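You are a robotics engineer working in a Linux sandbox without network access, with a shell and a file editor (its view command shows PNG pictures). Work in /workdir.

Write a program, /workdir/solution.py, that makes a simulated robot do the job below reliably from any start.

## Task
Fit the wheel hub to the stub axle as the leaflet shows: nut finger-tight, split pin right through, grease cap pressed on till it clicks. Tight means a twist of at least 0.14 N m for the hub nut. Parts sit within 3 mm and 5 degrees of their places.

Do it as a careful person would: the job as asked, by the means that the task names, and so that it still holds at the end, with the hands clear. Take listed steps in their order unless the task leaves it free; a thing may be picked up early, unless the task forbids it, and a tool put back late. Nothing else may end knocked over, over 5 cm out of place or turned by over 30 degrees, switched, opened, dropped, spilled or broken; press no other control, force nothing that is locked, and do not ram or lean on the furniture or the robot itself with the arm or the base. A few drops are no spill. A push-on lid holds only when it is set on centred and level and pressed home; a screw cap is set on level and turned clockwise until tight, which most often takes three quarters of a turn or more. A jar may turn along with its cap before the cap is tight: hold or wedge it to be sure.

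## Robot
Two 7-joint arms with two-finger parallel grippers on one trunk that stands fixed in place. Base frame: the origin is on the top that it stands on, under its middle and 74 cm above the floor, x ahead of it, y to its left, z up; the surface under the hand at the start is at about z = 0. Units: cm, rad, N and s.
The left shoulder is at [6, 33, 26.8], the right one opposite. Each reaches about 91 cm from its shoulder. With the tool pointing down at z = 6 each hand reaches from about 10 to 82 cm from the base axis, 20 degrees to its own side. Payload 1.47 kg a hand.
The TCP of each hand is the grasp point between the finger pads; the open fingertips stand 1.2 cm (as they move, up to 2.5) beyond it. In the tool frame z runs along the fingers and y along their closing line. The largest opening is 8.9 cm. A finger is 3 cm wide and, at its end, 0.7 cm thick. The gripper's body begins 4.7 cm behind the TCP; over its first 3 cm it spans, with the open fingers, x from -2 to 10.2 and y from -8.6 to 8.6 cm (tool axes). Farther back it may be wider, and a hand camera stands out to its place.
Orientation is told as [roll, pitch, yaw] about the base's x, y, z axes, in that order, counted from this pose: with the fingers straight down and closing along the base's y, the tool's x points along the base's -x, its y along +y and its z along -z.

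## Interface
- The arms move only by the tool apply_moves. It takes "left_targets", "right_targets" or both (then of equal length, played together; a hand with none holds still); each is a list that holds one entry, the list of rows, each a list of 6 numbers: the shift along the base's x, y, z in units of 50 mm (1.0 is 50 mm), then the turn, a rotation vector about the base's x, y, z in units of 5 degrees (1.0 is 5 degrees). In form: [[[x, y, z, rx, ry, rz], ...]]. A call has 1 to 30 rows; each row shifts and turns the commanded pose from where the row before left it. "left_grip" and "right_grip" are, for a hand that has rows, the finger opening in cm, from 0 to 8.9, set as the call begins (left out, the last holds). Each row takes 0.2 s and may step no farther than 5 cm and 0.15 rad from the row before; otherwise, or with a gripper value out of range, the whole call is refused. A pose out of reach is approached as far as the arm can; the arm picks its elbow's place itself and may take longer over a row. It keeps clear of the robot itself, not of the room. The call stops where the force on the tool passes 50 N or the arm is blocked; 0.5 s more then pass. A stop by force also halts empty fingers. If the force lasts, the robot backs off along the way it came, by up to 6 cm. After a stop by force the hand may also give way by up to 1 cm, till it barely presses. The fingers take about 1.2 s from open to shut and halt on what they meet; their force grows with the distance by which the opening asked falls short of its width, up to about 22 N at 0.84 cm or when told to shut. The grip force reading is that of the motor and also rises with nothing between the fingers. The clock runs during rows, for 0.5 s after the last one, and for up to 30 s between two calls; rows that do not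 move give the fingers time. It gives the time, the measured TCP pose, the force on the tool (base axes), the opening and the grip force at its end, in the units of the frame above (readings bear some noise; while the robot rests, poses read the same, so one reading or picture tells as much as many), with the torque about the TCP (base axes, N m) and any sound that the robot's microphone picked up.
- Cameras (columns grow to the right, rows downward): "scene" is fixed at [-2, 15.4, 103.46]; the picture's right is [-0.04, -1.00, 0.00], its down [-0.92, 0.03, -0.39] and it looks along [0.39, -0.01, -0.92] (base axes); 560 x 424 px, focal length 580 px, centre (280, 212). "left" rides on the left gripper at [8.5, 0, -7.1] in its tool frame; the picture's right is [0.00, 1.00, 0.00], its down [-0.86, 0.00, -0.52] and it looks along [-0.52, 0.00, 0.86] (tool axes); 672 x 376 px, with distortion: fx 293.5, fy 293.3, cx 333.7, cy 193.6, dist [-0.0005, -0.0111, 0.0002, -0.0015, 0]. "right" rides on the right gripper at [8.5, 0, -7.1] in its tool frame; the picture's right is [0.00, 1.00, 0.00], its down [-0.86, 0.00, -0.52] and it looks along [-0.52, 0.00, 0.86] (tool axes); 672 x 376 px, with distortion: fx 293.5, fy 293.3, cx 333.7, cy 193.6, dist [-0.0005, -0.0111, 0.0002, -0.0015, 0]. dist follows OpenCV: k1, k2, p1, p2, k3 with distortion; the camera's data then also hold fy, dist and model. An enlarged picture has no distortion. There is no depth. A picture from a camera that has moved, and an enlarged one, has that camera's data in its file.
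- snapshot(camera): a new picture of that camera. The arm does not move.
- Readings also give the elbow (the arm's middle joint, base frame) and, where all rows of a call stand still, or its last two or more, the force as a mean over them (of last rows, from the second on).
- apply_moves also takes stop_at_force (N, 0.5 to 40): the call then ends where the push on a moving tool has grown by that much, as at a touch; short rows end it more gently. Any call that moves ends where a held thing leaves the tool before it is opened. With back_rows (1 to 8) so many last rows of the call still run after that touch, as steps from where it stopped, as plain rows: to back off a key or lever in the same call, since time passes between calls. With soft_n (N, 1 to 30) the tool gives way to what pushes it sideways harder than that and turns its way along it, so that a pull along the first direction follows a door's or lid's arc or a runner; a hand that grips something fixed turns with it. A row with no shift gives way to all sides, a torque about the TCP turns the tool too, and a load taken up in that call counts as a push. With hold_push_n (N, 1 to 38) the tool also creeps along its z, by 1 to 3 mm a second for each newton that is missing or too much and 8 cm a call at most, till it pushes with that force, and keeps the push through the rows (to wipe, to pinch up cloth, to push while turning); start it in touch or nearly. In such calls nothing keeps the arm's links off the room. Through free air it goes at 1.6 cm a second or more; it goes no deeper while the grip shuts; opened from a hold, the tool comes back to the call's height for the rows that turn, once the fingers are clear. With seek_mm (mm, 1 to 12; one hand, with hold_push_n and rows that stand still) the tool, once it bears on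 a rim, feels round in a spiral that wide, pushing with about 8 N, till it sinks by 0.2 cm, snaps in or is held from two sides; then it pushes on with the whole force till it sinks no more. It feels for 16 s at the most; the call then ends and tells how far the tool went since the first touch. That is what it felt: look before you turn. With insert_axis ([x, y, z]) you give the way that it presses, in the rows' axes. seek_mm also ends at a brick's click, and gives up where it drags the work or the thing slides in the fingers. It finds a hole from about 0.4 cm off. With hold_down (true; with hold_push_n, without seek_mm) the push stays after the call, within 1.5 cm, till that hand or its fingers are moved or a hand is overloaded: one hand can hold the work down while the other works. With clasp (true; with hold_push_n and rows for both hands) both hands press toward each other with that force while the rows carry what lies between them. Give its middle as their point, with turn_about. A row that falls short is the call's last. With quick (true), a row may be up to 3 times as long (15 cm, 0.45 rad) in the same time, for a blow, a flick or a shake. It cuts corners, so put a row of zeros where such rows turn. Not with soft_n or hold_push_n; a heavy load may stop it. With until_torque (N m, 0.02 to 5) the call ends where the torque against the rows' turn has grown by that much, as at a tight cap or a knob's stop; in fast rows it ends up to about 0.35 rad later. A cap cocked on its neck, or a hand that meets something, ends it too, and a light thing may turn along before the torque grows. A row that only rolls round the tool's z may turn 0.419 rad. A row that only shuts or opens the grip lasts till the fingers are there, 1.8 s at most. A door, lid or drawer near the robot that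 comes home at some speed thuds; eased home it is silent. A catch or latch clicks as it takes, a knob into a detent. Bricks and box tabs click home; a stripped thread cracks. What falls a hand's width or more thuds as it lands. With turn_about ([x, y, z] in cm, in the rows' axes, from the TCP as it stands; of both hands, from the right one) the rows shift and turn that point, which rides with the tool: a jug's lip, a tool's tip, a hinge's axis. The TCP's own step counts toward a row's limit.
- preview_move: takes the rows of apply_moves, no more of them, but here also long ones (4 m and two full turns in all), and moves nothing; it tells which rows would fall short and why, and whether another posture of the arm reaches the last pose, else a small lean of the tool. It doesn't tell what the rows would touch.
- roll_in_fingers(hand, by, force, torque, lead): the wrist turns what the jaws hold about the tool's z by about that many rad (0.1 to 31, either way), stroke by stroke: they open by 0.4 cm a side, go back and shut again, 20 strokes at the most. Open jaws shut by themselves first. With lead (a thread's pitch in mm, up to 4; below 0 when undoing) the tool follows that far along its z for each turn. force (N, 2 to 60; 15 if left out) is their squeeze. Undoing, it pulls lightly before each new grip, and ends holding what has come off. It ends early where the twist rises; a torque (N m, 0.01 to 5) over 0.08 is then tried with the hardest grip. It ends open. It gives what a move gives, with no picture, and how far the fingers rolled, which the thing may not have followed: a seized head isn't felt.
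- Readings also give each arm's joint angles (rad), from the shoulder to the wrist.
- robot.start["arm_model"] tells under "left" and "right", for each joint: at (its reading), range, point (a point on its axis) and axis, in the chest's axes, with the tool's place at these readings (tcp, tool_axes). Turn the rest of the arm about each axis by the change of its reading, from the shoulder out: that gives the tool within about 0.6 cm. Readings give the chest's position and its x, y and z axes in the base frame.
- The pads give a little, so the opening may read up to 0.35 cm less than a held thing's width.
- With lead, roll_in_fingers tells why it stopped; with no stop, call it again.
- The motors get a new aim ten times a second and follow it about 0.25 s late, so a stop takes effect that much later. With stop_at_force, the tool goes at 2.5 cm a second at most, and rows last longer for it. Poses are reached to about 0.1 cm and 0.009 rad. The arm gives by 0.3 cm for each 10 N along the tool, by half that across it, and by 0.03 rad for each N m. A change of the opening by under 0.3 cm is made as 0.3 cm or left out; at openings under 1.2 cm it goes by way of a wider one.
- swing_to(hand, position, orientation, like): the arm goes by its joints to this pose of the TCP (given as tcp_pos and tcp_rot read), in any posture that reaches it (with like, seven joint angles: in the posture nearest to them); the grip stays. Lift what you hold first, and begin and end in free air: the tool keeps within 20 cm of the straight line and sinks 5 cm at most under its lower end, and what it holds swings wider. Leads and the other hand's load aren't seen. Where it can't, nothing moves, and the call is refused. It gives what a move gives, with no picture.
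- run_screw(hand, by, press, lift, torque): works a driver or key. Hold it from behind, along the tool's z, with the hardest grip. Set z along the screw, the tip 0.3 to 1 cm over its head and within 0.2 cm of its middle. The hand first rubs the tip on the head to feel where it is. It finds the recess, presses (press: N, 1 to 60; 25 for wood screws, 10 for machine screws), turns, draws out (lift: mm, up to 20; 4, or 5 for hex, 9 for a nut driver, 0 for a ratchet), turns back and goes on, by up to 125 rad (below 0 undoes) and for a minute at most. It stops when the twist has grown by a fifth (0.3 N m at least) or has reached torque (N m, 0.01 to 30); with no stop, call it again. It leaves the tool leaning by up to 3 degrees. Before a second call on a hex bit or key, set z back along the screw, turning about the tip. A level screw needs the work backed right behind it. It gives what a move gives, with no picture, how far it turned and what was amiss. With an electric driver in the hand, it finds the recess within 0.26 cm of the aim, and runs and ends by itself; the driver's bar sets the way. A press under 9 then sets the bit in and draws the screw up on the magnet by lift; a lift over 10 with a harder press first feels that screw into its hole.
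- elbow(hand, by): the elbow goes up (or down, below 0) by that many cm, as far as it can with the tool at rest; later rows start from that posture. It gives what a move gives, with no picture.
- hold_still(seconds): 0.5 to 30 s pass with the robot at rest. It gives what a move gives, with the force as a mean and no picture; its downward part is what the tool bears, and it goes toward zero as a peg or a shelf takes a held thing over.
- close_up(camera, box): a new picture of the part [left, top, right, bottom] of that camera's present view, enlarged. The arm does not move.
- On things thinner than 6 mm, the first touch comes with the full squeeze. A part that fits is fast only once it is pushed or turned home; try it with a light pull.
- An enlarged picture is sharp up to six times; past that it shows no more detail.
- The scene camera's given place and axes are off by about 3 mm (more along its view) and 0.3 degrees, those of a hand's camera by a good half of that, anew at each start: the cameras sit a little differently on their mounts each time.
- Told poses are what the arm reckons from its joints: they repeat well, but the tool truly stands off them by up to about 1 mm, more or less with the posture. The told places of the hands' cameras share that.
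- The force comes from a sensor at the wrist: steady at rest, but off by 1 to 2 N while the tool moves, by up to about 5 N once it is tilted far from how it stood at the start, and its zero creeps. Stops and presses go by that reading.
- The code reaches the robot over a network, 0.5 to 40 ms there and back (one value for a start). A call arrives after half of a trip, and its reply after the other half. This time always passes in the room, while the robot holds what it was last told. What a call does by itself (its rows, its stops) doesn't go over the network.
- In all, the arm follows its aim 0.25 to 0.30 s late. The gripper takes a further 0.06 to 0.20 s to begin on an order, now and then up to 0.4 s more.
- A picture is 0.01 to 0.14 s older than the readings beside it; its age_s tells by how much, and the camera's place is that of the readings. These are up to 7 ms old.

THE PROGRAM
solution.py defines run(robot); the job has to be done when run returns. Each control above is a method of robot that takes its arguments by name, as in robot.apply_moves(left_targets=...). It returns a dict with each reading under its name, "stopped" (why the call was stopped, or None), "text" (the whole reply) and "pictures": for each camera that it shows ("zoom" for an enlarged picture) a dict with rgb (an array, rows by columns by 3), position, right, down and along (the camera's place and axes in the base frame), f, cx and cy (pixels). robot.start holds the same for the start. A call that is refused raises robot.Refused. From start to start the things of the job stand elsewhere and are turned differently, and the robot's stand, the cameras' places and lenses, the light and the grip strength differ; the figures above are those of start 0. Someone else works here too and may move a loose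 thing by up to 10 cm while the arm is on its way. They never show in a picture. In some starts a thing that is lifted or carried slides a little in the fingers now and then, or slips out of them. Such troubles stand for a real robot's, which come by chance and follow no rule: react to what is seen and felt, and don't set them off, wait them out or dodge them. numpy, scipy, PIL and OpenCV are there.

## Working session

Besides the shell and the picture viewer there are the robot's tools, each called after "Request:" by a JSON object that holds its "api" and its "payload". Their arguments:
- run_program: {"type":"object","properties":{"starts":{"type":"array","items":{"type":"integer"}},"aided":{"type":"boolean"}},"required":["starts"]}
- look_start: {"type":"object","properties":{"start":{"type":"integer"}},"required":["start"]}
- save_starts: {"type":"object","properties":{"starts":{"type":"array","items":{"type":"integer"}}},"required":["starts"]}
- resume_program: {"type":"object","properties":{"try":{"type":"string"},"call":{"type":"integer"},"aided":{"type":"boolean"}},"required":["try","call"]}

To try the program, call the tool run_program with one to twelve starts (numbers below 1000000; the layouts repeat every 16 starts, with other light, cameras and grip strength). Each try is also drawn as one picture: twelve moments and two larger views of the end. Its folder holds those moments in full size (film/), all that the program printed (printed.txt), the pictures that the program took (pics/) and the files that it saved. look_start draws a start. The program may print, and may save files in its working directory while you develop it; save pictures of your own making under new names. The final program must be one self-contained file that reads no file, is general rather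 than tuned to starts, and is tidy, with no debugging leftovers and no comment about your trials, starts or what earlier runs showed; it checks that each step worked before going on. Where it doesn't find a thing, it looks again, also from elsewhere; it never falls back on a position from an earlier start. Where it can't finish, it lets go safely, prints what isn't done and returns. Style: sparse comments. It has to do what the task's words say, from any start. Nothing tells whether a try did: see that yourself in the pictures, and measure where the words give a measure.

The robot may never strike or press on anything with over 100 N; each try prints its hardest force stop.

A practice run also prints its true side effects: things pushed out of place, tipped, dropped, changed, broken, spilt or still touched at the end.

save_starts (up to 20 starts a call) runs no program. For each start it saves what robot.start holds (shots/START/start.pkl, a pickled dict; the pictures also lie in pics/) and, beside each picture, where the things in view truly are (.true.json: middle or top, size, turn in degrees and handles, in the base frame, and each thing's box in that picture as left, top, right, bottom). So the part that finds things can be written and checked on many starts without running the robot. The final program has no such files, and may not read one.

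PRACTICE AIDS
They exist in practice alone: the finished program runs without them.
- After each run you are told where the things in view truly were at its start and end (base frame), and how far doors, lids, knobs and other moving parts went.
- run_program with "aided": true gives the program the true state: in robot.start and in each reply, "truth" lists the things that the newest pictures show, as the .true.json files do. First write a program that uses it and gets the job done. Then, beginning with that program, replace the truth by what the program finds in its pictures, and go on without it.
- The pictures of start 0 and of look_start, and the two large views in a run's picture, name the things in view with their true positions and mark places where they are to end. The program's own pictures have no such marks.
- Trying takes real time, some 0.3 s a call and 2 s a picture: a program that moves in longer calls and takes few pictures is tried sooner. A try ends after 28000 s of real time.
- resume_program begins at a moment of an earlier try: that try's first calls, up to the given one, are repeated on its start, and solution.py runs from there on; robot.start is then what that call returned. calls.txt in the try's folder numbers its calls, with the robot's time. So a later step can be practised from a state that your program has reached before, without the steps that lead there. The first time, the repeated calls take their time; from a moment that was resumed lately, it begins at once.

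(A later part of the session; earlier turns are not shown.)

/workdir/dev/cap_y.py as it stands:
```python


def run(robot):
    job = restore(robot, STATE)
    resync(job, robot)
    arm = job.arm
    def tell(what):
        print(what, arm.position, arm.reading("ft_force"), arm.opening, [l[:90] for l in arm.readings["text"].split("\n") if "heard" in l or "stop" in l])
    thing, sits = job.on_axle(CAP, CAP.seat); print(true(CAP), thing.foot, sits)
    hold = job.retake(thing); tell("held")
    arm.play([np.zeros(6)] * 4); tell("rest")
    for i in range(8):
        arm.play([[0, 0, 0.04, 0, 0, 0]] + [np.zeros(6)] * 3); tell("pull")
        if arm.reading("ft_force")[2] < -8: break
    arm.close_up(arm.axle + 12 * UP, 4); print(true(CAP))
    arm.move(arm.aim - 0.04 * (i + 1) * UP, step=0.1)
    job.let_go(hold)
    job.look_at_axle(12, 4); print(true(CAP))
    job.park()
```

```bash
cd /workdir && dev/lg 063_start133 490 530 160; sed -n 338,349p runs/063_start133/calls.txt; dev/rs 063_start133 greasecap dev/cap_y.py
```

```text
 498.7 pick -> <hold [-0.05 0. 3.87] pitch 0.1 yaw 0.2> p[24.28 13.59 10.93] F[-0.3 0.1 -0.8] Mz0.01 o4.92 g19.9
 505.6 measure_hold -> <hold [-0.1 -0.01 3.96] pitch 0.5 yaw 0.2> #336 A0.55[34.06 19.83 13.82]t0 B0.69[33.98 19.92 13.75]t1 o4.92 g19.5 was [-0.05 0. 3.87] TRU
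 508.0 #340 [34.03,19.76,14.13] F [-0.4,0.3,-1.2] ['st 15: touch']
 512.6 lower foot [0.01 -0.01 9.71] p[33.96 19.79 13.68] F[-2. 1.1 3.] Mz0.0 o4.92 g19.5
 515.6 on_axle -> <grease cap [33.95 19.82 9.78] 0.0 q0.84> True #344 A0.39[33.93 19.92 10.28]t10 B0.84[33.95 19.82 9.78]t0 TRUE [33.9,19.8,11.8] z[9.8,13.7] ya
 518.9 #348 [34.05,19.79,15.98] F [-7.4,3.4,19.9] ['heard: snap']
 522.6 fit ======== grease cap #349
338 507.3 s apply_moves
339 508.0 s apply_moves
340 511.5 s apply_moves
341 512.6 s apply_moves
342 514.2 s apply_moves
343 515.6 s apply_moves
344 515.6 s close_up
345 516.6 s apply_moves
346 518.1 s apply_moves
347 518.9 s apply_moves
348 521.5 s apply_moves
349 522.6 s apply_moves
runs/063_start133/state_greasecap.txt call 322
```

Request:
{"api": "resume_program", "payload": {"try": "063_start133", "call": 343, "aided": true}}

```text
start 133: the program ran to its end; ended at 548 s after 23 calls; force stops 0; side effects: none; picture: runs/066_start133/film.png
truly, at the start (base frame, cm): brown grease seal middle [26.1, 48.0, 0.4], turned 19.0 degrees; large taper bearing middle [44.4, 38.7, 0.8], turned 136.0 degrees; black bearing spacer middle [26.3, 36.0, 1.1], turned -104.0 degrees; wheel hub middle [49.8, 24.4, 2.7], turned 132.0 degrees; small taper bearing middle [60.0, 33.7, 0.7], turned 122.0 degrees; thrust washer middle [13.9, 8.5, 1.5], turned -114.0 degrees; slotted nut lock middle [12.4, 16.3, 0.9], turned 165.0 degrees; orange centring ring middle [40.1, 8.9, 0.5], turned 174.0 degrees; hub nut middle [37.2, 27.0, 0.5], turned -26.0 degrees; grease cap middle [24.3, 13.6, 1.9], turned -123.0 degrees; leaflet middle [54.7, -0.2, 13.3], turned -132.0 degrees; ribbed parts rest middle [12.6, 5.5, 0.7], turned -114.0 degrees
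truly, at the end (base frame, cm): brown grease seal middle [33.9, 19.8, 4.6], turned -45.0 degrees; large taper bearing middle [33.9, 19.8, 5.8], turned 118.0 degrees; black bearing spacer middle [33.9, 19.8, 7.6], turned -143.0 degrees; wheel hub middle [33.9, 19.8, 7.8], turned 137.0 degrees; small taper bearing middle [33.9, 19.8, 9.5], turned 78.0 degrees; orange centring ring middle [33.9, 19.8, 8.6], turned -130.0 degrees; hub nut middle [33.9, 19.8, 11.2], turned -106.0 degrees; grease cap middle [33.9, 19.8, 11.8], turned -3.0 degrees
TRUE [33.9, 19.8, 11.8] z[9.8, 13.7] yaw -3.0 tilt 0 [33.94 19.81  9.78] True
held [33.98 19.8  13.59] [-0.2  0.2 -0.2] 4.92 []
rest [33.98 19.8  13.59] [-0.2  0.1 -0.2] 4.92 []
pull [33.98 19.8  13.59] [-0.2  0.   0. ] 4.92 []
pull [33.99 19.77 13.66] [ 0.  -0.1 -0.2] 4.92 []
pull [33.98 19.77 13.65] [ 0.  -0.2 -0.2] 4.92 []
pull [33.98 19.77 13.65] [ 0.  -0.2 -0.4] 4.92 []
pull [33.99 19.77 13.73] [-0.2 -0.1 -0.4] 4.92 []
pull [33.98 19.77 13.72] [-0.2 -0.2 -0.4] 4.92 []
pull [33.97 19.78 13.79] [-0.3  0.  -1. ] 4.92 []
pull [33.97 19.78 13.79] [-0.2  0.  -1. ] 4.92 []
TRUE [33.9, 19.8, 12.0] z[10.1, 13.9] yaw -3.0 tilt 0
TRUE [33.9, 19.8, 11.8] z[9.8, 13.7] yaw -3.0 tilt 0
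```

```bash
cd /workdir && for r in 134 136; do echo == $r; grep -n "TROUBLE" runs/063_start$r/log.txt | cut -c1-150; done; grep -n "state split pin\|state centring" runs/063_start13[46]/log.txt
```

```text
== 134
111: 463.0 TROUBLE in fit_pin : the split pin is not right through its hole p[ 36.7  -15.53  18.92] F[ 0.3 -0.4  0.3] Mz0.0 o5.96 g0.1
120: 507.6 TROUBLE in turn_up : the split pin could not be lifted p[ 42.62 -22.23   3.12] F[ 1.9 -0.1  4.3] Mz0.0 o0.0 g21.8
123: 510.4 TROUBLE in travel : a part slipped out of the fingers p[ 42.39 -22.28   8.34] F[ 1.   0.  -0.8] Mz0.01 o0.0 g20.7
130: 563.6 TROUBLE in turn_up : the split pin could not be lifted p[ 44.83 -22.38   2.49] F[ 0.1 -0.2  0. ] Mz0.0 o0.0 g22.0
158: 672.9 TROUBLE in pick : a part slipped out of the fingers p[ 48.74 -13.44  10.86] F[-0.2 -0.7  0.2] Mz0.0 o3.36 g1.2
== 136
32: 126.1 TROUBLE in travel : a part slipped out of the fingers p[ 32.25 -16.31  20.47] F[0.3 0.6 0.2] Mz-0.04 o0.0 g21.7
57: 326.5 TROUBLE in pick : a part slipped out of the fingers p[ 29.32 -47.77   9.37] F[0.9 0.9 1.1] Mz-0.08 o0.0 g21.1
66: 378.5 TROUBLE in travel : a part slipped out of the fingers p[ 35.38 -15.31  17.72] F[-0.1 -0.4 -1.6] Mz-0.01 o0.0 g19.5
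147: 703.0 TROUBLE in fit_pin : the split pin is not right through its hole p[ 36.8  -15.54  19.01] F[ 0.5  0.3 -0.2] Mz-0.03 o5.92 g0.1
157: 812.9 TROUBLE in turn_up : the split pin could not be lifted p[ 39.97 -19.14  11.15] F[0.9 0.1 3.6] Mz-0.06 o0.0 g20.5
160: 815.6 TROUBLE in travel : a part slipped out of the fingers p[ 39.87 -19.22  16.37] F[ 0.6  0.6 -0.2] Mz-0.07 o0.0 g21.3
189:1025.6 TROUBLE in insert_pin : the split pin does not go into its hole p[ 40.94 -19.7   15.12] F[0.8 0.8 0.2] Mz-0.07 o0.93 g27.3
199:1097.4 TROUBLE in travel : a part slipped out of the fingers p[ 41.43 -20.07  16.91] F[0.7 0.8 0.4] Mz-0.05 o0.0 g21.5
runs/063_start134/log.txt:99: 419.5 state split pin #274
runs/063_start134/log.txt:145: 628.9 state centring ring #399
runs/063_start136/log.txt:134: 666.1 state split pin #396
runs/063_start136/log.txt:234:1296.3 state centring ring #691
```

```bash
cd /workdir && dev/lg 063_start134 419 630 260; echo; dev/lg 063_start136 666 1300 260
```

```text
 419.5 axle_in -> [36.69 -15.58 -0.07] from [36.66 -15.57 -0.07]
 419.5 on_axle -> <nut lock [36.62 -15.63 10.94] 13.9 q0.64> True #274 A0.43[36.57 -15.67 11.24]t31 B0.64[36.62 -15.63 10.94]t0 TRUE [36.7,-15.6,11.9] z[11.0,12.7] yaw 15.0 tilt 0
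 419.5 fit ======== nut lock #274
 419.5 state split pin #274
 419.5 plan_grasp -> <right turn 0 lean 0 shift 1.25> 
 424.7 approach -> <split pin [70.81 -25.49 1.3] 140.6 q0.62> <right turn 0 lean 0 shift 1.25> #278 TRUE [69.6,-24.6,1.5] z[1.3,1.6] yaw -39.0 tilt 0
 429.8 #282 [71.83,-26.25,3.79] F [0.0,-0.8,1.1] ['st 11: touch']
 436.4 pick -> <hold [-1.29 -0. 2.55] pitch -0.0 yaw 0.4> p[71.79 -26.32 10.81] F[0.4 -0.1 0.3] Mz-0.01 o0.96 g19.4
 442.2 measure_hold -> <hold [-0.65 0.02 1.89] pitch -11.0 yaw 1.3> #290 A0.50[40.52 -19.41 13.34]t0 B0.64[41.02 -19.93 14.]t11 o0.96 g28.0 was [-1.29 -0. 2.55] TRUE [39.5,-18.4,13.3] z[12.8,13.8] yaw -44.0 tilt 9
 443.5 measure_hold -> <hold [-2.04 -0.01 3.17] pitch -12.8 yaw 0.5> #292 A0.56[40.64 -19.51 13.34]t0 B0.71[39.55 -18.32 12.35]t2 o0.96 g27.8 was [-0.65 0.02 1.89] TRUE [39.1,-17.9,13.1] z[12.8,13.3] yaw -45.0 tilt 2
 445.0 measure_hold -> <hold [-2.81 -0.07 3.88] pitch -12.9 yaw 1.2> #294 A0.16[39.73 -18.69 13.62]t0 B0.68[40.02 -18.9 12.81]t0 o0.96 g28.0 was [-2.04 -0.01 3.17] TRUE [40.2,-19.1,14.1] z[13.8,14.4] yaw -44.0 tilt 3
 447.3 axle_in -> [36.64 -15.51 -0.07] from [36.66 -15.57 -0.07]
 458.1 insert_pin p[40.25 -19.18 19.01] F[0.5 0.2 0.3] Mz0.02 o1.92 g0.0
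 463.0 axle_in -> [36.67 -15.53 -0.07] from [36.66 -15.57 -0.07]
 463.0 pin_in_hole -0.29 #307A0.02[37.66 -16.11 11.98]t0 B0.06[36.08 -14.56 11.98]t15TRUE [43.1,-22.4,0.2] z[0.0,0.3] yaw -174.0 tilt 0
 463.0 TROUBLE in fit_pin : the split pin is not right through its hole p[36.7 -15.53 18.92] F[0.3 -0.4 0.3] Mz0.0 o5.96 g0.1
 465.0 put_back #308
 465.0 axle_in -> [36.68 -15.54 -0.07] from [36.66 -15.57 -0.07]
 465.0 pin_in_hole -0.29 #309A0.04[37.64 -16.13 11.99]t0 B0.06[36.09 -14.56 11.98]t15TRUE [43.1,-22.4,0.2] z[0.0,0.3] yaw -174.0 tilt 0
 487.2 fit_stray -> <split pin [41.45 -22.43 -0.06] 6.7 q0.73 t10> #324 n3 at [43.08 -22.22 1.] span 2.5
 487.2 track_down -> <split pin [41.45 -22.43 -0.06] 6.7 q0.73 t10> #324 TRUE [43.1,-22.4,0.2] z[0.0,0.3] yaw -174.0 tilt 0
 487.2 plan_grasp 
 487.2 plan_snatch -> <right [42.54 -22.32 2.93] [-173.27 34.38] w1.0 [0. 0.]> 
 503.1 #328 [42.44,-22.26,2.93] F [0.6,-0.3,0.4] ['st 8: touch']
 507.6 TROUBLE in turn_up : the split pin could not be lifted p[42.62 -22.23 3.12] F[1.9 -0.1 4.3] Mz0.0 o0.0 g21.8
 509.4 put_back #331
 509.4 #332 [42.39,-22.28,8.34] F [1.0,0.0,-0.8] ['st 3: the held thing left the tool']
 510.4 TROUBLE in travel : a part slipped out of the fingers p[42.39 -22.28 8.34] F[1. 0. -0.8] Mz0.01 o0.0 g20.7
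 543.1 fit_stray -> <split pin [41.3 -22.45 -0.19] 9.5 q0.70 t6> #351 n3 at [42.71 -22.78 1.] span 2.4
 543.1 track_down -> <split pin [41.3 -22.45 -0.19] 9.5 q0.70 t6> #351 TRUE [43.0,-22.3,0.2] z[0.0,0.3] yaw -173.0 tilt 0
 543.1 plan_grasp 
 543.1 plan_snatch -> <right [44.81 -22.41 2.42] [-185.64 0.] w1.0 [0. 0.]> 
 543.1 plan_shove 
 559.5 #356 [44.83,-22.38,2.5] F [-0.1,-0.5,0.5] ['st 7: touch']
 563.6 TROUBLE in turn_up : the split pin could not be lifted p[44.83 -22.38 2.49] F[0.1 -0.2 0.] Mz0.0 o0.0 g22.0
 565.4 put_back #359
 586.5 fit_stray -> <split pin [45.99 -30. -0.08] 8.4 q0.70 t7> #372 n3 at [47.65 -29.71 1.] span 2.4
 586.5 track_down -> <split pin [45.99 -30. -0.08] 8.4 q0.70 t7> #372 TRUE [47.6,-30.0,0.2] z[0.0,0.3] yaw -174.0 tilt 0
 586.5 plan_grasp -> <right turn 180 lean 0 shift -1.25> 
 586.5 plan_grasp -> <right turn 180 lean 0 shift -1.25> 
 594.3 approach -> <split pin [46. -29.99 0.] 5.9 q0.67> <right turn 180 lean 0 shift -1.25> #376 TRUE [47.6,-30.0,0.2] z[0.0,0.3] yaw -174.0 tilt 0
 598.2 #379 [44.74,-30.15,2.52] F [0.6,-0.6,0.2] ['st 9: touch']
 604.3 pick -> <hold [1.3 -0. 2.52] pitch 0.0 yaw -179.9> p[44.66 -30.15 9.5] F[0.8 -0.4 0.] Mz0.0 o0.96 g28.0
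 611.8 measure_hold -> <hold [1.25 0.01 2.52] pitch -0.0 yaw 179.8> #387 A0.74[40.63 -19.5 13.35]t0 B0.73[40.52 -19.39 13.57]t2 o0.96 g28.3 was [1.3 -0. 2.52] TRUE [39.6,-18.5,13.6] z[13.4,13.7] yaw -45.0 tilt 0
 613.5 axle_in -> [36.66 -15.58 -0.07] from [36.66 -15.57 -0.07]
 624.5 insert_pin p[38.51 -17.54 18.97] F[0.4 -1. 0.1] Mz0.01 o1.92 g0.0
 628.9 axle_in -> [36.68 -15.54 -0.07] from [36.66 -15.57 -0.07]
 628.9 pin_in_hole -> <split pin [37.69 -16.69 11.98] 134.8 q0.60> 0.09 #399A0.52[37.76 -16.65 11.98]t0 B0.60[37.69 -16.69 11.98]t14TRUE [36.7,-15.5,12.2] z[12.0,12.5] yaw -45.0 tilt 15
 628.9 fit ======== split pin #399
 628.9 state centring ring #399
 628.9 plan_grasp -> <right turn 185 lean 0 shift 0> 

 666.1 axle_in -> [36.78 -15.53 0.02] from [36.8 -15.56 0.02]
 666.1 on_axle -> <nut lock [36.84 -15.55 11.03] 16.3 q0.63> True #396 A0.46[36.89 -15.48 11.19]t5 B0.63[36.84 -15.55 11.03]t0 TRUE [36.8,-15.6,11.9] z[11.0,12.7] yaw 75.0 tilt 0
 666.1 fit ======== nut lock #396
 666.1 state split pin #396
 666.1 plan_grasp -> <right turn 0 lean 0 shift 1.25> 
 670.8 approach -> <split pin [49.69 -27.98 1.3] 144.2 q0.80> <right turn 0 lean 0 shift 1.25> #399 TRUE [48.3,-27.0,1.5] z[1.3,1.6] yaw -36.0 tilt 0
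 674.9 #402 [50.74,-28.72,3.83] F [0.4,0.2,0.5] ['st 10: touch']
 681.1 pick -> <hold [-1.27 0. 2.53] pitch -0.1 yaw 0.1> p[50.67 -28.67 10.84] F[0.5 0.3 -0.1] Mz-0.04 o0.95 g27.1
 684.3 measure_hold -> <hold [-1.85 0.02 3.18] pitch -20.8 yaw 0.6> #409 A0.36[40.73 -19.37 13.41]t0 B0.56[40.35 -19.04 12.76]t21 o0.95 g27.2 was [-1.27 0. 2.53] TRUE [39.6,-18.4,13.1] z[12.4,13.8] yaw -44.0 tilt 16
 685.9 measure_hold -> <hold [-3.13 0.01 3.18] pitch -20.8 yaw 1.2> #411 A0.45[39.91 -18.63 13.94]t0 B0.51[41.81 -20.58 14.18]t6 o0.95 g27.1 was [-1.85 0.02 3.18] TRUE [40.2,-18.9,14.2] z[13.8,14.5] yaw -44.0 tilt 5
 687.2 measure_hold -> <hold [-4.56 0.01 1.98] pitch -33.2 yaw -10.7> #413 A0.03[39.9 -18.64 13.88]t0 B0.96[40.08 -18.79 15.07]t12 o0.95 g26.7 was [-3.13 0.01 3.18] TRUE [41.0,-19.8,13.7] z[13.3,14.0] yaw -45.0 tilt 5
 689.1 axle_in -> [36.8 -15.56 0.02] from [36.8 -15.56 0.02]
 694.3 #418 [42.55,-20.16,11.38] F [0.1,-0.3,-0.6] ['st 5: touch']
 699.2 insert_pin p[42.54 -20.19 18.99] F[0. -0.1 -1.] Mz-0.03 o1.93 g0.1
 703.0 axle_in -> [36.81 -15.54 0.02] from [36.8 -15.56 0.02]
 703.0 pin_in_hole 1.24 #423A0.02[38.37 -16.69 12.07]t1 B0.09[38.46 -17.65 12.07]t16TRUE [38.5,-18.7,8.3] z[8.1,8.4] yaw -3.0 tilt 0
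 703.0 TROUBLE in fit_pin : the split pin is not right through its hole p[36.8 -15.54 19.01] F[0.5 0.3 -0.2] Mz-0.03 o5.92 g0.1
 705.0 put_back #424
 705.0 axle_in -> [36.8 -15.54 0.02] from [36.8 -15.56 0.02]
 705.0 pin_in_hole 1.19 #425A0.02[38.33 -16.72 12.07]t0 B0.10[38.42 -17.6 12.07]t14TRUE [38.5,-18.7,8.3] z[8.1,8.4] yaw -3.0 tilt 0
 723.0 fit_stray -> <split pin [40.74 -20.27 3.41] 29.8 q0.22 t95> #436 n3 at [46.04 -25.16 1.] span 5.8
 742.2 fit_stray -> <split pin [37.4 -9.96 7.6] -173.7 q0.14 t86> #445 n3 at [39.98 -12.37 6.] span 4.5
 773.1 fit_stray -> <split pin [40.09 -18.82 8.1] 176.6 q0.60 t3> #453 n3 at [39.99 -18.73 6.] span 4.5
 773.1 track_down -> <split pin [40.09 -18.82 8.1] 176.6 q0.60 t3> #453 TRUE [38.5,-18.7,8.3] z[8.1,8.4] yaw -3.0 tilt 0
 773.1 plan_snatch -> <right [39.7 -19.11 11.15] [-18.38 17.19] w1.0 [0. 0.]> 
 808.9 #457 [39.89,-19.18,10.96] F [0.6,0.6,0.8] ['st 8: touch']
 812.9 TROUBLE in turn_up : the split pin could not be lifted p[39.97 -19.14 11.15] F[0.9 0.1 3.6] Mz-0.06 o0.0 g20.5
 814.7 put_back #460
 814.7 #461 [39.87,-19.22,16.37] F [0.6,0.6,-0.2] ['st 3: the held thing left the tool']
 815.6 TROUBLE in travel : a part slipped out of the fingers p[39.87 -19.22 16.37] F[0.6 0.6 -0.2] Mz-0.07 o0.0 g21.3
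 847.3 fit_stray -> <split pin [42.78 -18.61 1.45] -134.8 q0.21 t3> #476 n3 at [46.05 -25.35 1.] span 5.7
 865.5 fit_stray -> <split pin [40.03 -19.17 8.02] 166.6 q0.61 t4> #484 n3 at [39.99 -18.73 6.] span 4.5
 865.5 track_down -> <split pin [40.03 -19.17 8.02] 166.6 q0.61 t4> #484 TRUE [38.4,-18.8,8.3] z[8.1,8.4] yaw -13.0 tilt 0
 865.5 plan_snatch -> <right [40.48 -19.28 10.62] [-193.35 0.] w1.0 [0. 0.]> 
 865.5 plan_shove 
 905.9 #488 [40.49,-19.32,10.62] F [0.8,0.5,0.2] ['st 7: touch']
 926.4 #497 [26.28,-2.92,2.52] F [0.7,0.4,0.5] ['st 7: touch']
 931.9 set_down #499 at [26.25 -2.98 2.63] [-103.35 0.]
 931.9 carry_to_open -> [26. -4. 0.22] #499
 931.9 turn_up -> [26. -4. 0.22] #499p[26.34 -2.93 9.59] F[0.7 0.5 -0.1] Mz-0.04 o2.33 g0.2
 960.6 fit_stray -> <split pin [26.16 -3.37 0.01] -104.6 q0.81 t7> #513 n3 at [25.96 -5.07 1.] span 2.5
 960.6 track_down -> <split pin [26.16 -3.37 0.01] -104.6 q0.81 t7> #513 TRUE [25.8,-5.0,0.2] z[0.0,0.3] yaw 76.0 tilt 0
 960.6 plan_grasp -> <right turn 0 lean 0 shift 1.25> 
 960.6 plan_grasp -> <right turn 180 lean 0 shift -1.25> 
 972.6 approach -> <split pin [26.18 -3.35 -0.] 255.7 q0.88> <right turn 180 lean 0 shift -1.25> #517 TRUE [25.8,-5.0,0.2] z[0.0,0.3] yaw 76.0 tilt 0
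 976.4 #520 [26.5,-2.14,2.53] F [0.4,0.5,0.6] ['st 10: touch']
 982.5 pick -> <hold [1.28 0. 2.52] pitch -0.0 yaw -180.0> p[26.53 -2.17 9.57] F[0.5 0.6 -0.1] Mz-0.04 o0.95 g26.7
 994.1 measure_hold -> <hold [0.56 0.04 2.52] pitch -0.0 yaw -173.6> #529 A0.51[41.3 -19.91 13.46]t0 B0.52[41.27 -19.9 13.46]t7 o0.95 g27.4 was [1.28 0. 2.52] TRUE [39.4,-18.4,13.6] z[13.4,13.8] yaw -38.0 tilt 1
 995.2 measure_hold -> <hold [1.26 -0.01 2.65] pitch -19.5 yaw -174.6> #531 A0.44[40.79 -19.43 13.46]t0 B0.58[40.28 -18.92 13.32]t20 o0.95 g26.5 was [0.56 0.04 2.52] TRUE [39.0,-17.8,13.6] z[13.4,13.8] yaw -44.0 tilt 1
 996.5 measure_hold -> <hold [1.25 -0.01 2.65] pitch -19.5 yaw -174.6> #533 A0.60[40.71 -19.48 13.48]t0 B0.63[40.62 -19.36 13.57]t1 o0.95 g26.5 was [1.26 -0.01 2.65] TRUE [39.5,-18.4,13.2] z[12.3,14.1] yaw -42.0 tilt 20
 997.4 axle_in -> [36.77 -15.55 0.02] from [36.8 -15.56 0.02]
 998.6 #537 [40.04,-18.81,15.23] F [1.1,1.1,1.2] ['st 8: touch']
1001.6 #539 [39.87,-18.58,15.43] F [0.7,0.8,0.5] ['st 10: touch']
1005.2 #541 [39.88,-18.74,15.13] F [0.5,0.3,0.8] ['st 9: touch']
1008.4 #543 [39.35,-18.37,15.28] F [0.9,1.2,0.7] ['st 13: touch']
1013.0 #545 [39.84,-18.38,15.32] F [0.5,1.0,1.4] ['st 11: touch']
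1016.9 #547 [39.2,-17.95,15.62] F [0.8,1.0,1.2] ['st 16: touch']
1022.2 #549 [39.93,-18.71,14.96] F [0.7,1.1,0.8] ['st 9: touch']
1025.6 TROUBLE in insert_pin : the split pin does not go into its hole p[40.94 -19.7 15.12] F[0.8 0.8 0.2] Mz-0.07 o0.93 g27.3
1047.6 put_back #559
1074.3 fit_stray -> <split pin [26.19 -3.35 -0.04] -85.2 q0.80 t7> #574 n3 at [26.37 -5.1 1.] span 2.5
1074.3 track_down -> <split pin [26.19 -3.35 -0.04] -85.2 q0.80 t7> #574 TRUE [26.3,-5.0,0.2] z[0.0,0.3] yaw 95.0 tilt 0
1074.3 plan_grasp -> <right turn 0 lean 0 shift 1.25> 
1074.3 plan_grasp -> <right turn 0 lean -0.15 shift 1.25> 
1080.4 approach -> <split pin [26.17 -3.4 -0.] 275.5 q0.53> <right turn 0 lean -0.15 shift 1.25> #577 TRUE [26.3,-5.0,0.2] z[0.0,0.3] yaw 95.0 tilt 0
1084.9 #581 [26.12,-2.47,2.76] F [0.4,0.5,0.1] ['st 9: touch']
1090.9 pick -> <hold [-1.3 -0. 2.56] pitch 8.6 yaw 0.3> p[26.2 -3.63 9.62] F[0.4 0.6 -0.3] Mz-0.02 o0.95 g26.9
1096.7 #587 [41.43,-20.07,16.91] F [0.7,0.8,0.4] ['heard: thud','st 2: the held thing left the tool']
1097.4 TROUBLE in travel : a part slipped out of the fingers p[41.43 -20.07 16.91] F[0.7 0.8 0.4] Mz-0.05 o0.0 g21.5
1099.2 put_back #588
1104.1 axle_in -> [36.81 -15.54 0.02] from [36.8 -15.56 0.02]
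1104.1 pin_in_hole 1.19 #592A0.03[37.87 -16.15 12.07]t0 B0.08[38.46 -17.6 12.07]t15TRUE [38.3,-24.3,0.2] z[0.0,0.3] yaw 17.0 tilt 180
1125.2 fit_stray -> <split pin [39.76 -23.83 -0.03] -164.6 q0.52 t8> #604 n3 at [43.94 -25.18 1.] span 7.7
1125.2 track_down -> <split pin [39.76 -23.83 -0.03] -164.6 q0.52 t8> #604 TRUE [38.3,-24.3,0.2] z[0.0,0.3] yaw 17.0 tilt 180
1125.2 plan_grasp 
1125.2 plan_snatch 
1125.2 plan_shove -> <right [40.66 -22.47 2.95] [-225. 28.65] w0.0 [-3.89 -3.89]> 
1150.3 #609 [40.61,-22.41,2.87] F [0.2,0.2,-0.2] ['st 6: touch']
1152.8 #611 [39.19,-23.79,2.87] F [0.5,0.1,-0.4] ['st 10: touch']
1158.0 shove -> [34.36 -28.12 0.04] #613p[41.97 -25.8 9.12] F[0.4 0.3 -0.7] Mz-0.02 o0.0 g20.0
1190.2 fit_stray -> <split pin [39.86 -24.58 0.15] -168.3 q0.47 t15> #629 n3 at [44.06 -25.33 1.] span 7.8
1190.2 track_down -> <split pin [39.86 -24.58 0.15] -168.3 q0.47 t15> #629 TRUE [38.2,-24.9,0.2] z[0.0,0.3] yaw 10.0 tilt 180
1190.2 plan_grasp 
1190.2 plan_snatch 
1190.2 plan_shove -> <right [39.45 -23.12 2.95] [-105. -28.65] w0.0 [-1.42 -5.31]> 
1212.4 #634 [39.28,-23.14,2.88] F [0.3,0.1,-0.7] ['st 7: touch']
1222.1 shove -> [36.92 -30.24 0.25] #638p[37.27 -31.22 9.03] F[0.6 0.1 -1.] Mz0.0 o0.0 g20.5
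1246.9 fit_stray -> <split pin [39.62 -29.14 -0.01] 169.9 q0.71 t9> #653 n3 at [38.43 -29.25 1.] span 2.5
1246.9 track_down -> <split pin [39.62 -29.14 -0.01] 169.9 q0.71 t9> #653 TRUE [38.0,-29.0,0.2] z[0.0,0.3] yaw -6.0 tilt 180
1246.9 plan_grasp -> <right turn 0 lean 0 shift 1.25> 
1246.9 plan_grasp -> <right turn 0 lean 0 shift 1.25> 
1254.2 approach -> <split pin [39.64 -29.17 -0.] 173.2 q0.69> <right turn 0 lean 0 shift 1.25> #656 TRUE [38.0,-29.0,0.2] z[0.0,0.3] yaw -6.0 tilt 180
1258.2 #659 [40.91,-29.35,2.54] F [0.5,0.6,0.5] ['st 9: touch']
1264.2 pick -> <hold [-1.3 -0. 2.52] pitch 0.1 yaw 0.0> p[40.92 -29.31 9.53] F[0.9 0.6 -0.2] Mz-0.04 o0.95 g27.2
1269.1 measure_hold -> <hold [-1.3 0.01 2.52] pitch 0.1 yaw 0.7> #667 A0.59[40.73 -19.48 13.42]t0 B0.67[41.27 -20. 14.13]t5 o0.95 g27.3 was [-1.3 -0. 2.52] TRUE [39.6,-18.4,13.5] z[13.4,13.7] yaw -44.0 tilt 180
1270.0 axle_in -> [36.81 -15.58 0.02] from [36.8 -15.56 0.02]
1280.5 insert_pin p[38.75 -17.6 18.99] F[0.7 0.4 0.3] Mz-0.05 o1.93 g0.0
1282.7 axle_in -> [36.8 -15.56 0.02] from [36.8 -15.56 0.02]
1282.7 pin_in_hole -> <split pin [37.9 -16.71 12.07] 135.2 q0.51> 0.16 #679A0.51[37.9 -16.71 12.07]t0 B0.43[37.9 -16.71 12.07]t0TRUE [36.7,-15.6,12.2] z[12.0,12.5] yaw -45.0 tilt 165
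1293.9 push #687
1296.3 axle_in -> [36.8 -15.56 0.02] from [36.8 -15.56 0.02]
1296.3 pin_in_hole -> <split pin [37.78 -16.6 12.07] 135.0 q0.55> -0.00 #691A0.55[37.78 -16.6 12.07]t0 B0.51[37.79 -16.57 12.07]t15TRUE [36.6,-15.5,12.2] z[12.0,12.5] yaw -45.0 tilt 165
1296.3 fit ======== split pin #691
1296.3 state centring ring #691
1296.3 plan_grasp -> <right turn 170 lean 0 shift 0> 
```

```bash
cd /workdir && cat src/h_stray.py
```

```text
# ---------------------------------------------------------------- parts that have got away

RIB_PAIR, RIB_PAIR_WIDTH, SHOVE = 3.25, 2.9, 5.5


@dataclass
class Reach:
    """A pose of the tool at a part that lies askew, where the fingers either shut on it or begin a stroke that shoves it."""
    position: np.ndarray
    axes: np.ndarray
    width: float = 0.0
    opening: float = 0.0
    stroke: tuple = (0.0, 0.0, 0.0)
    arm: Arm = None

    def resembles(self, other):
        turn = np.linalg.norm(turn_between(self.axes, other.axes))
        return np.linalg.norm(self.position - other.position) < 1.2 and turn < 0.4


def height_of_tips(reach):
    return (reach.position[2] + hand_points([reach.width]) @ reach.axes[2]).min()


def snatches(thing):
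    """The ways to take the thing as it lies, with the closing line level, each with what speaks against it."""
    kind = thing.kind
    waist, leans = thing.foot + thing.axes @ at_height(kind.centre, kind.waist), (0, 0.3, -0.3, 0.6, -0.6)
    if kind in (LARGE, SMALL) and flat(thing.up) < 0.25 and waist[2] < thing.centre[2]:
        for way in product(np.arange(0, 2 * PI, PI / 12), (-0.65, 0.65), (1, -1)):
            yield 6 * (kind is SMALL), Reach(*WallGrasp(kind, None, *way).pose(thing), WallGrasp.width, WallGrasp.opening)
        waist, leans = waist + 0.17 * UP, leans[:3 * (kind is SMALL)]
    width = 2 * np.interp(kind.waist, *np.transpose(kind.profile)[::-1])
    length = thing.axes[:, 0 if kind is PIN else 2]
    shifts = (0, 1.0, -1.0, 2.0, -2.0)[:5 if kind is PIN else 3]
    for turn, lean, shift, depth in product(np.arange(0, 2 * PI, PI / 12), leans, shifts, (0.7, 0.4, 0.15)):
        axes, askew = tool_axes(bearing(length) + turn, lean), abs(np.sin(turn)) * flat(length)
        if askew < 0.27:
            position = waist + axes @ [shift, 0, depth - tip_reach(width)]
            yield 8 * askew + 0.7 * abs(shift) + 0.4 / depth + abs(lean), Reach(position, axes, width, width + 1.3)


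def shoves(thing, way):
    """The ways to push the thing that way with the shut fingertips, each with what speaks against it."""
    body, fingers = convex(thing.hull), hand_points([0])[len(HAND_BODY):]
    heights = [height for height in (0.08, 0.55, 1.45) if height < thing.hull[:, 2].max() - 0.15]
    endwise = 3 * abs(way @ thing.axes[:, 0]) * (thing.kind is PIN)
    for quarter, lean, height, aside in product(range(4), (0, 0.5, -0.5), heights, (0, 0.6, -0.6)):
        axes = tool_axes(bearing(way) + quarter * PI / 2, lean)
        points = fingers @ axes.T
        tips = points[points[:, 2] < points[:, 2].min() + 0.1].mean(0)
        far_back = at_height(thing.centre + aside * np.cross(UP, way) - 15 * way, height) - tips
        run = min(body.entries(far_back + points - rise * axes[:, 2], way, 0.4).min() for rise in (0, 1.5))
        if run < 15:
            cost = 2 * abs(lean) + 2 * abs(aside) + 2 * abs(height - 0.55) + (quarter % 2 == 0) + endwise
            yield cost, Reach(far_back + run * way, axes, stroke=SHOVE * way)


def ways_down(thing, snatch):
    """The tool's axes in which the snatched thing can be set down, best first: upright, or else on its side."""
    kind, (yaw, lean) = thing.kind, yaw_and_lean(snatch.axes)
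    hand = np.vstack([hand_points([snatch.width]), HAND_BODY * [1.15, 1, 1]])
    load = (thing.hull - snatch.position) @ snatch.axes
    ways = []
    for end in np.arange(-1.2, 0.8, 0.1):
        turn = turned(heading(yaw + PI / 2) * (lean - end))
        axes, upright = turn @ snatch.axes, (turn @ thing.up)[2]
        tilt = np.arccos(np.clip(upright if kind.underside else abs(upright), -1, 1))
        fall = (load @ axes[2]).min() - (hand @ axes[2]).min()
        if fall < 0.5:
            cost = 2 * tilt if tilt < 0.8 else 3 + 6 * abs(tilt - kind.on_side) + 25 * max(0, tilt - kind.on_side - 0.45)
            ways.append((cost + 3 * max(fall, 0) + 0.5 * abs(end), axes))
    return sorted(ways, key=lambda way: way[0])


def crowding(gap):
    return np.interp(gap, [-0.7, -0.3, 0, 0.4, 1.5], [25, 10, 3, 0.8, 0], left=np.inf)


class Rescue(Handling):
    """Finding a part again, and standing it upright on the bench."""

    def __init__(self, robot):
        super().__init__(robot)
        self.dead_ends = []

    def take(self, kind, tried):
        if kind not in self.loose:
            self.recover(kind)
        hold = self.pick(kind, tried)
        if kind is SEAL and hold.grasp.lean and sum(grasp.lean != 0 for grasp in tried) < 3:
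            # once round the axle the rubber springs back, and a slanted grip would lose it
            self.last_seen = self.carry_to_open([self.arm.aim_axes])
            return self.take(kind, tried)
        return hold

    def recover(self, kind):
        near, self.last_seen = self.arm.position if self.last_seen is None else self.last_seen, None
        tried, before, in_vain = [], None, 0
        for _ in range(8):
            thing, view = self.track_down(kind, near, wary=in_vain > 2)
            standing, near = recognise(view, kind, thing.foot if kind is PIN else thing.centre, 0.6), thing.centre
            level = abs(thing.axes[2, 0]) < 0.14 and flat(thing.up) < 0.6 if kind is PIN else thing.up[2] > 0.985
            if level and standing.quality > 0.38 and np.linalg.norm(standing.centre - thing.centre) < 0.5:
                if self.plan_grasp(standing, []):
                    self.loose[kind] = standing
                    return
            in_vain += before is not None and abs(flat(thing.up) - flat(before.up)) < 0.2
            before = thing
            remedy = self.remedy(thing, tried, in_vain)
            try:
                near = remedy()
            except Trouble:
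                self.put_back()
        raise Lost(f"the {kind.name} could not be stood upright")

    def remedy(self, thing, tried, in_vain):
        """A step that brings the thing nearer to standing in the open, and gives the place where it should be then."""
        if clearance(thing.centre[None] - 0.6 * UP, self.rest) < 0 and in_vain % 3 == 2 * (thing.kind is not PIN):
            return partial(self.tip_rest, thing)
        snatch = self.plan_snatch(thing, tried)
        awkward = thing.kind is PIN or clearance(thing.hull, self.obstacles(self.arm)) < 4
        shove = (snatch is None or awkward and in_vain % 2) and self.plan_shove(thing, tried)
        if snatch or shove:
            tried.append(shove or snatch)
            return partial(self.shove if shove else self.turn_up, thing, tried[-1])
        for other in sorted(self.loose.values(), key=lambda other: flat(other.middle - thing.centre) - other.radius):
            if other.foot[2] < RIB_TOP / 2 and clearance(thing.hull, solids_of(other)) < 5 and self.plan_grasp(other, []):
                return partial(self.make_room, thing, other.kind)
        self.dead_ends.append(thing.centre)
        raise Lost(f"there is no room to take the {thing.kind.name}")

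    def make_room(self, thing, neighbour):
        self.pick(neighbour, [])
        self.loose[neighbour] = Thing(neighbour, at_height(self.carry_to_open([self.arm.aim_axes]), 0))
        return thing.centre

    def suspects(self, near):
        """Places where a stray may lie, each with its span and the heights of what would bear it."""
        seen = []
        for count, _ in enumerate(self.tour(near)):
            places = [(place, size + 0.5, (0.3,)) for place, size in self.odd_patches([])
                      if all(flat(place - other) + size > span + 0.5 for other, span, _ in seen)]
            seen += places
            if count == (flat(near - self.axle) > 12):
                places += [(self.axle + 4.5 * heading(self.hole + k * PI / 2) + 6 * UP, 4.5, (1.5, 5.0, 8.7))
                           for k in range(4)]
            yield from sorted(places, key=lambda entry: flat(entry[0] - near) + 2 * entry[0][2])

    def track_down(self, kind, near, wary):
        """The part in its pose, and a view of it. Unless wary, a faint likeness will do where something plainly lies."""
        known, sights = (self.stack, self.loose_solids() + self.room[:-1] + [arm.column for arm in self.arms]), []
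        for place, span, grounds in self.suspects(near):
            views = self.views_of(place, span + kind.radius)
            thing = fit_stray(views, kind, place, span, grounds, *known) if views[1:] else Thing(kind, place)
            if thing.quality > 0.25 and flat(thing.centre - self.axle) > 1:
                likely = thing.quality > 0.43 or not wary and np.linalg.norm(thing.centre - place) < 2
                if likely and all(flat(thing.centre - end) > 3 for end in self.dead_ends):
                    return thing, views[0]
                sights.append((thing, views[0]))
        if not sights:
            raise Lost(f"the {kind.name} was not found")
        return max(sights, key=lambda sight: sight[0].quality)

    def views_of(self, place, half):
        """Close pictures of the place from up to three sides."""
        arm, solids, points = self.arm, self.obstacles(self.arm), hand_points([WIDE_OPEN])
        spots, poses = place + circles([(1.2, 0, 0), (0.5, 2.5, 0)], count=6).points, []
        for roll, height in product(np.linspace(-2.6, 2.6, 14), (19, 25, 32)):
            yaw = arm.outward_yaw(place) - roll
            position, axes = at_height(place - 0.15 * (height - place[2]) * heading(yaw), height), tool_axes(yaw)
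            camera = position + axes @ arm.mount[0]
            if arm.can_take(position, axes) and arm.clearance(position, axes, points, solids) > 1:
                hidden = np.any([solid.hides(camera, spots) for solid in solids], axis=0).mean()
                poses.append((0.04 * height + 4 * hidden, yaw, position, axes))
        chosen, views = [], []
        for _ in range(min(3, len(poses))):
            chosen.append(min(poses, key=lambda pose: pose[0] + sum(np.cos(pose[1] - other[1]) for other in chosen)))
        for _, _, position, axes in chosen:
            with suppress(HeldUp):
                self.travel(position, axes, WIDE_OPEN)
                views.append(arm.close_up(place, half))
        return views

    def choose(self, ways, tried):
        """The best of the reaches for either arm, if there is room for one."""
        ways = [(cost + 4 * sum(reach.resembles(other) for other in tried), reach) for cost, reach in ways]
        least, chosen = np.inf, None
        for arm in (self.arm, self.other(self.arm)):
            solids = self.obstacles(arm)
            for cost, reach in sorted(ways, key=lambda way: way[0]):
                cost += 8 * (arm is not self.arm)
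                places = reach.position + np.vstack([np.outer([0, 1.5, 4, HOVER], -reach.axes[:, 2]), reach.stroke])
                if cost < least and all(arm.can_take(place, reach.axes) for place in places[[0, 3, 4]]):
                    points = hand_points([reach.opening, reach.width])
                    cost += arm.strain(reach.position, reach.axes)
                    cost += crowding(min(arm.clearance(place, reach.axes, points, solids) for place in places))
                    if cost < least:
                        least, chosen = cost, replace(reach, arm=arm)
        return chosen

    def plan_snatch(self, thing, tried):
        ways = [(cost + down, snatch) for cost, snatch in snatches(thing) if height_of_tips(snatch) > -0.12
                for down, _ in ways_down(thing, snatch)[:1]]
        return self.choose(ways, tried)

    def plan_shove(self, thing, tried):
        solids, ways = self.obstacles(self.arm) + MAST_FITTINGS + [self.arm.column], []
        for way in map(heading, np.arange(0, 2 * PI, PI / 12)):
            room = [clearance(thing.hull + run * way, solids) for run in np.linspace(0, SHOVE, 6)]
            on_bench = min(flat(spot - thing.centre - SHOVE * way) for spot in self.bare_spots)
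            if min(room) > min(room[0], 0) - 0.1 and room[-1] > min(room[0] + 1, 3) and on_bench < 10:
                ways += [(cost + 1.5 * max(0, 5 - room[-1]) + 0.2 * on_bench, shove) for cost, shove in shoves(thing, way)]
        return self.choose(ways, tried)

    def shove(self, thing, reach):
        arm, down = reach.arm, reach.axes[:, 2]
        self.use(arm)
        self.travel(reach.position - HOVER * down, reach.axes, 0)
        arm.move(reach.position + 0.4 * down * (thing.kind is PIN), step=0.2, stop_at_force=3)
        if (reach.position - arm.position) @ down < 0.5:
            arm.shift(0.05 * UP * bool(arm.stopped))
            arm.shift(reach.stroke, step=0.3, stop_at_force=6)
            arm.shift(-0.1 * reach.stroke)
        arm.shift(-HOVER * down, step=1.0)
        return thing.centre + reach.stroke

    def free_place(self, axes, centre):
        """The tool's pose, tilted like the axes, that suits best for setting down a load with that centre."""
        arm, points = self.arm, hand_points([6.0])
        solids = self.obstacles(arm) + MAST_FITTINGS
        spots = [(0.03 * flat(spot - arm.aim) + 0.8 * max(0, 9 - clearance(spot[None], solids + [arm.column])), spot)
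                 for spot in self.bare_spots]
        least, chosen = 8, None
        for cost, spot in sorted(spots, key=lambda entry: entry[0]):
            for spin in np.arange(0, 2 * PI, PI / 6) * (cost < least):
                spun = turned(UP * spin) @ axes
                position, yaw = at_height(spot - spun @ centre, 3.5), yaw_and_lean(spun)[0]
                poses = [(position, spun), (position + HOVER * UP, spun), (position - HOVER * spun[:, 2], spun)]
                poses += [(spot + 2 * UP - 2 * again[:, 2], again) for again in (tool_axes(yaw), tool_axes(yaw, 0.6))]
                if cost < least and all(arm.can_take(*pose) for pose in poses):
                    total = cost + max(arm.strain(*pose) + crowding(arm.clearance(*pose, points, solids) - 1)
                                       for pose in poses)
                    if total < least:
                        least, chosen = total, (position, spun)
        return chosen

    def seize(self, snatch, squeeze, thin=False):
        """Feels down to the pose, or to the ground under a thin thing, and shuts the fingers there."""
        arm, down = self.arm, snatch.axes[:, 2]
        draw_in = tip_reach(snatch.width) - tip_reach(snatch.opening) + 0.1
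        self.travel(snatch.position - HOVER * down, snatch.axes, snatch.opening)
        arm.move(snatch.position + (draw_in + 0.4 * thin) * down, step=0.2, stop_at_force=3)
        if (snatch.position - arm.position) @ down > 0.5:
            arm.move(snatch.position - HOVER * down)
            raise Trouble("the fingers did not get round the part")
        arm.shift(-draw_in * down * (not thin))
        arm.grip(squeeze)
        self.way_back = arm.aim, arm.aim_axes, snatch.opening

    def set_down(self, position, opening):
        arm = self.arm
        arm.move(position - 0.4 * UP, step=0.2, stop_at_force=2.5)
        arm.play([np.zeros(6)] * 3, opening)
        self.way_back, self.load = None, np.zeros((0, 3))
        arm.shift(-HOVER * arm.aim_axes[:, 2], step=1.0)

    def carry_to_open(self, attitudes):
        """Sets the load down at a free place, with the tool in the first of the attitudes that there is room for."""
        centre, (*origin, opening) = self.load.mean(0), self.way_back
        position, axes = next(filter(None, (self.free_place(axes, centre) for axes in attitudes)), origin)
        position = at_height(position, -(np.vstack([self.load, hand_points([self.arm.opening])]) @ axes[2]).min())
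        self.travel(position + HOVER * UP, axes)
        self.set_down(position, opening)
        return position + axes @ centre

    def turn_up(self, thing, snatch):
        """Takes the thing to a free place and sets it down as nearly upright as the wrist allows."""
        self.use(snatch.arm)
        self.seize(snatch, thing.kind.squeeze, thing.kind is PIN)
        self.load = (thing.hull - snatch.position) @ snatch.axes
        if not (self.arm.holding() and self.arm.shift(-HOVER * snatch.axes[:, 2], step=1.0, stop_at_force=10)):
            raise Trouble(f"the {thing.kind.name} could not be lifted")
        return self.carry_to_open(axes for _, axes in ways_down(thing, snatch))

    def tip_rest(self, thing):
        """Takes the parts rest by two of its ribs, lets the thing slide off on to the bench, and sets the rest back."""
        arm, points = self.arm, hand_points([RIB_PAIR_WIDTH + 1.6])
        solids = self.room + self.stack + self.loose_solids(under=RIB_TOP / 2)
        middle, along = self.rest_pose
        side = -np.sign((thing.centre - middle) @ along)

        def poses(middle, yaw, lean):
            position = middle + side * RIB_PAIR * along + (0.85 + tip_reach(RIB_PAIR_WIDTH)) * UP
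            slide, tipped = -np.sign(lean) * heading(yaw), tool_axes(yaw, lean)
            edge = at_height(position + 2.2 * slide, 0)
            above = edge + 0.3 * UP + tipped @ tool_axes(yaw).T @ (position - edge)
            return [(position, tool_axes(yaw)), (position + 2 * UP + 8 * slide, tool_axes(yaw)), (above + 8 * slide, tipped),
                    (above, tipped), (position + 2 * UP, tool_axes(yaw))]

        def cost(way):
            ahead = middle - np.sign(way[1]) * np.outer([5, 8, 11], heading(way[0]))
            room = clearance(np.vstack([ahead + k * along for k in (-4, 0, 4)]), solids)
            return max(50 * (not arm.can_take(*pose)) + arm.strain(*pose) + crowding(arm.clearance(*pose, points, solids))
                       for pose in poses(middle, *way)) + 3 * max(0, 3 - room) - abs(way[1])

        way = min(product(bearing(along) + np.array([PI, -PI]) / 2, (-0.9, -0.7, 0.65)), key=cost)
        position, axes = poses(middle, *way)[0]
        self.travel(position + 12 * UP, axes, WIDE_OPEN)
        self.note_rest(arm.close_up(middle, 5.5))
        (position, axes), *tipping = poses(self.rest_pose[0], *way)
        self.seize(Reach(position, axes, RIB_PAIR_WIDTH, RIB_PAIR_WIDTH + 1.6), 0)
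        arm.shift(2 * UP, step=0.5)
        for pose in tipping:
            arm.move(*pose, step=0.7)
        self.set_down(position + 0.3 * UP, RIB_PAIR_WIDTH + 1.6)
        return tipping[2][0]
```

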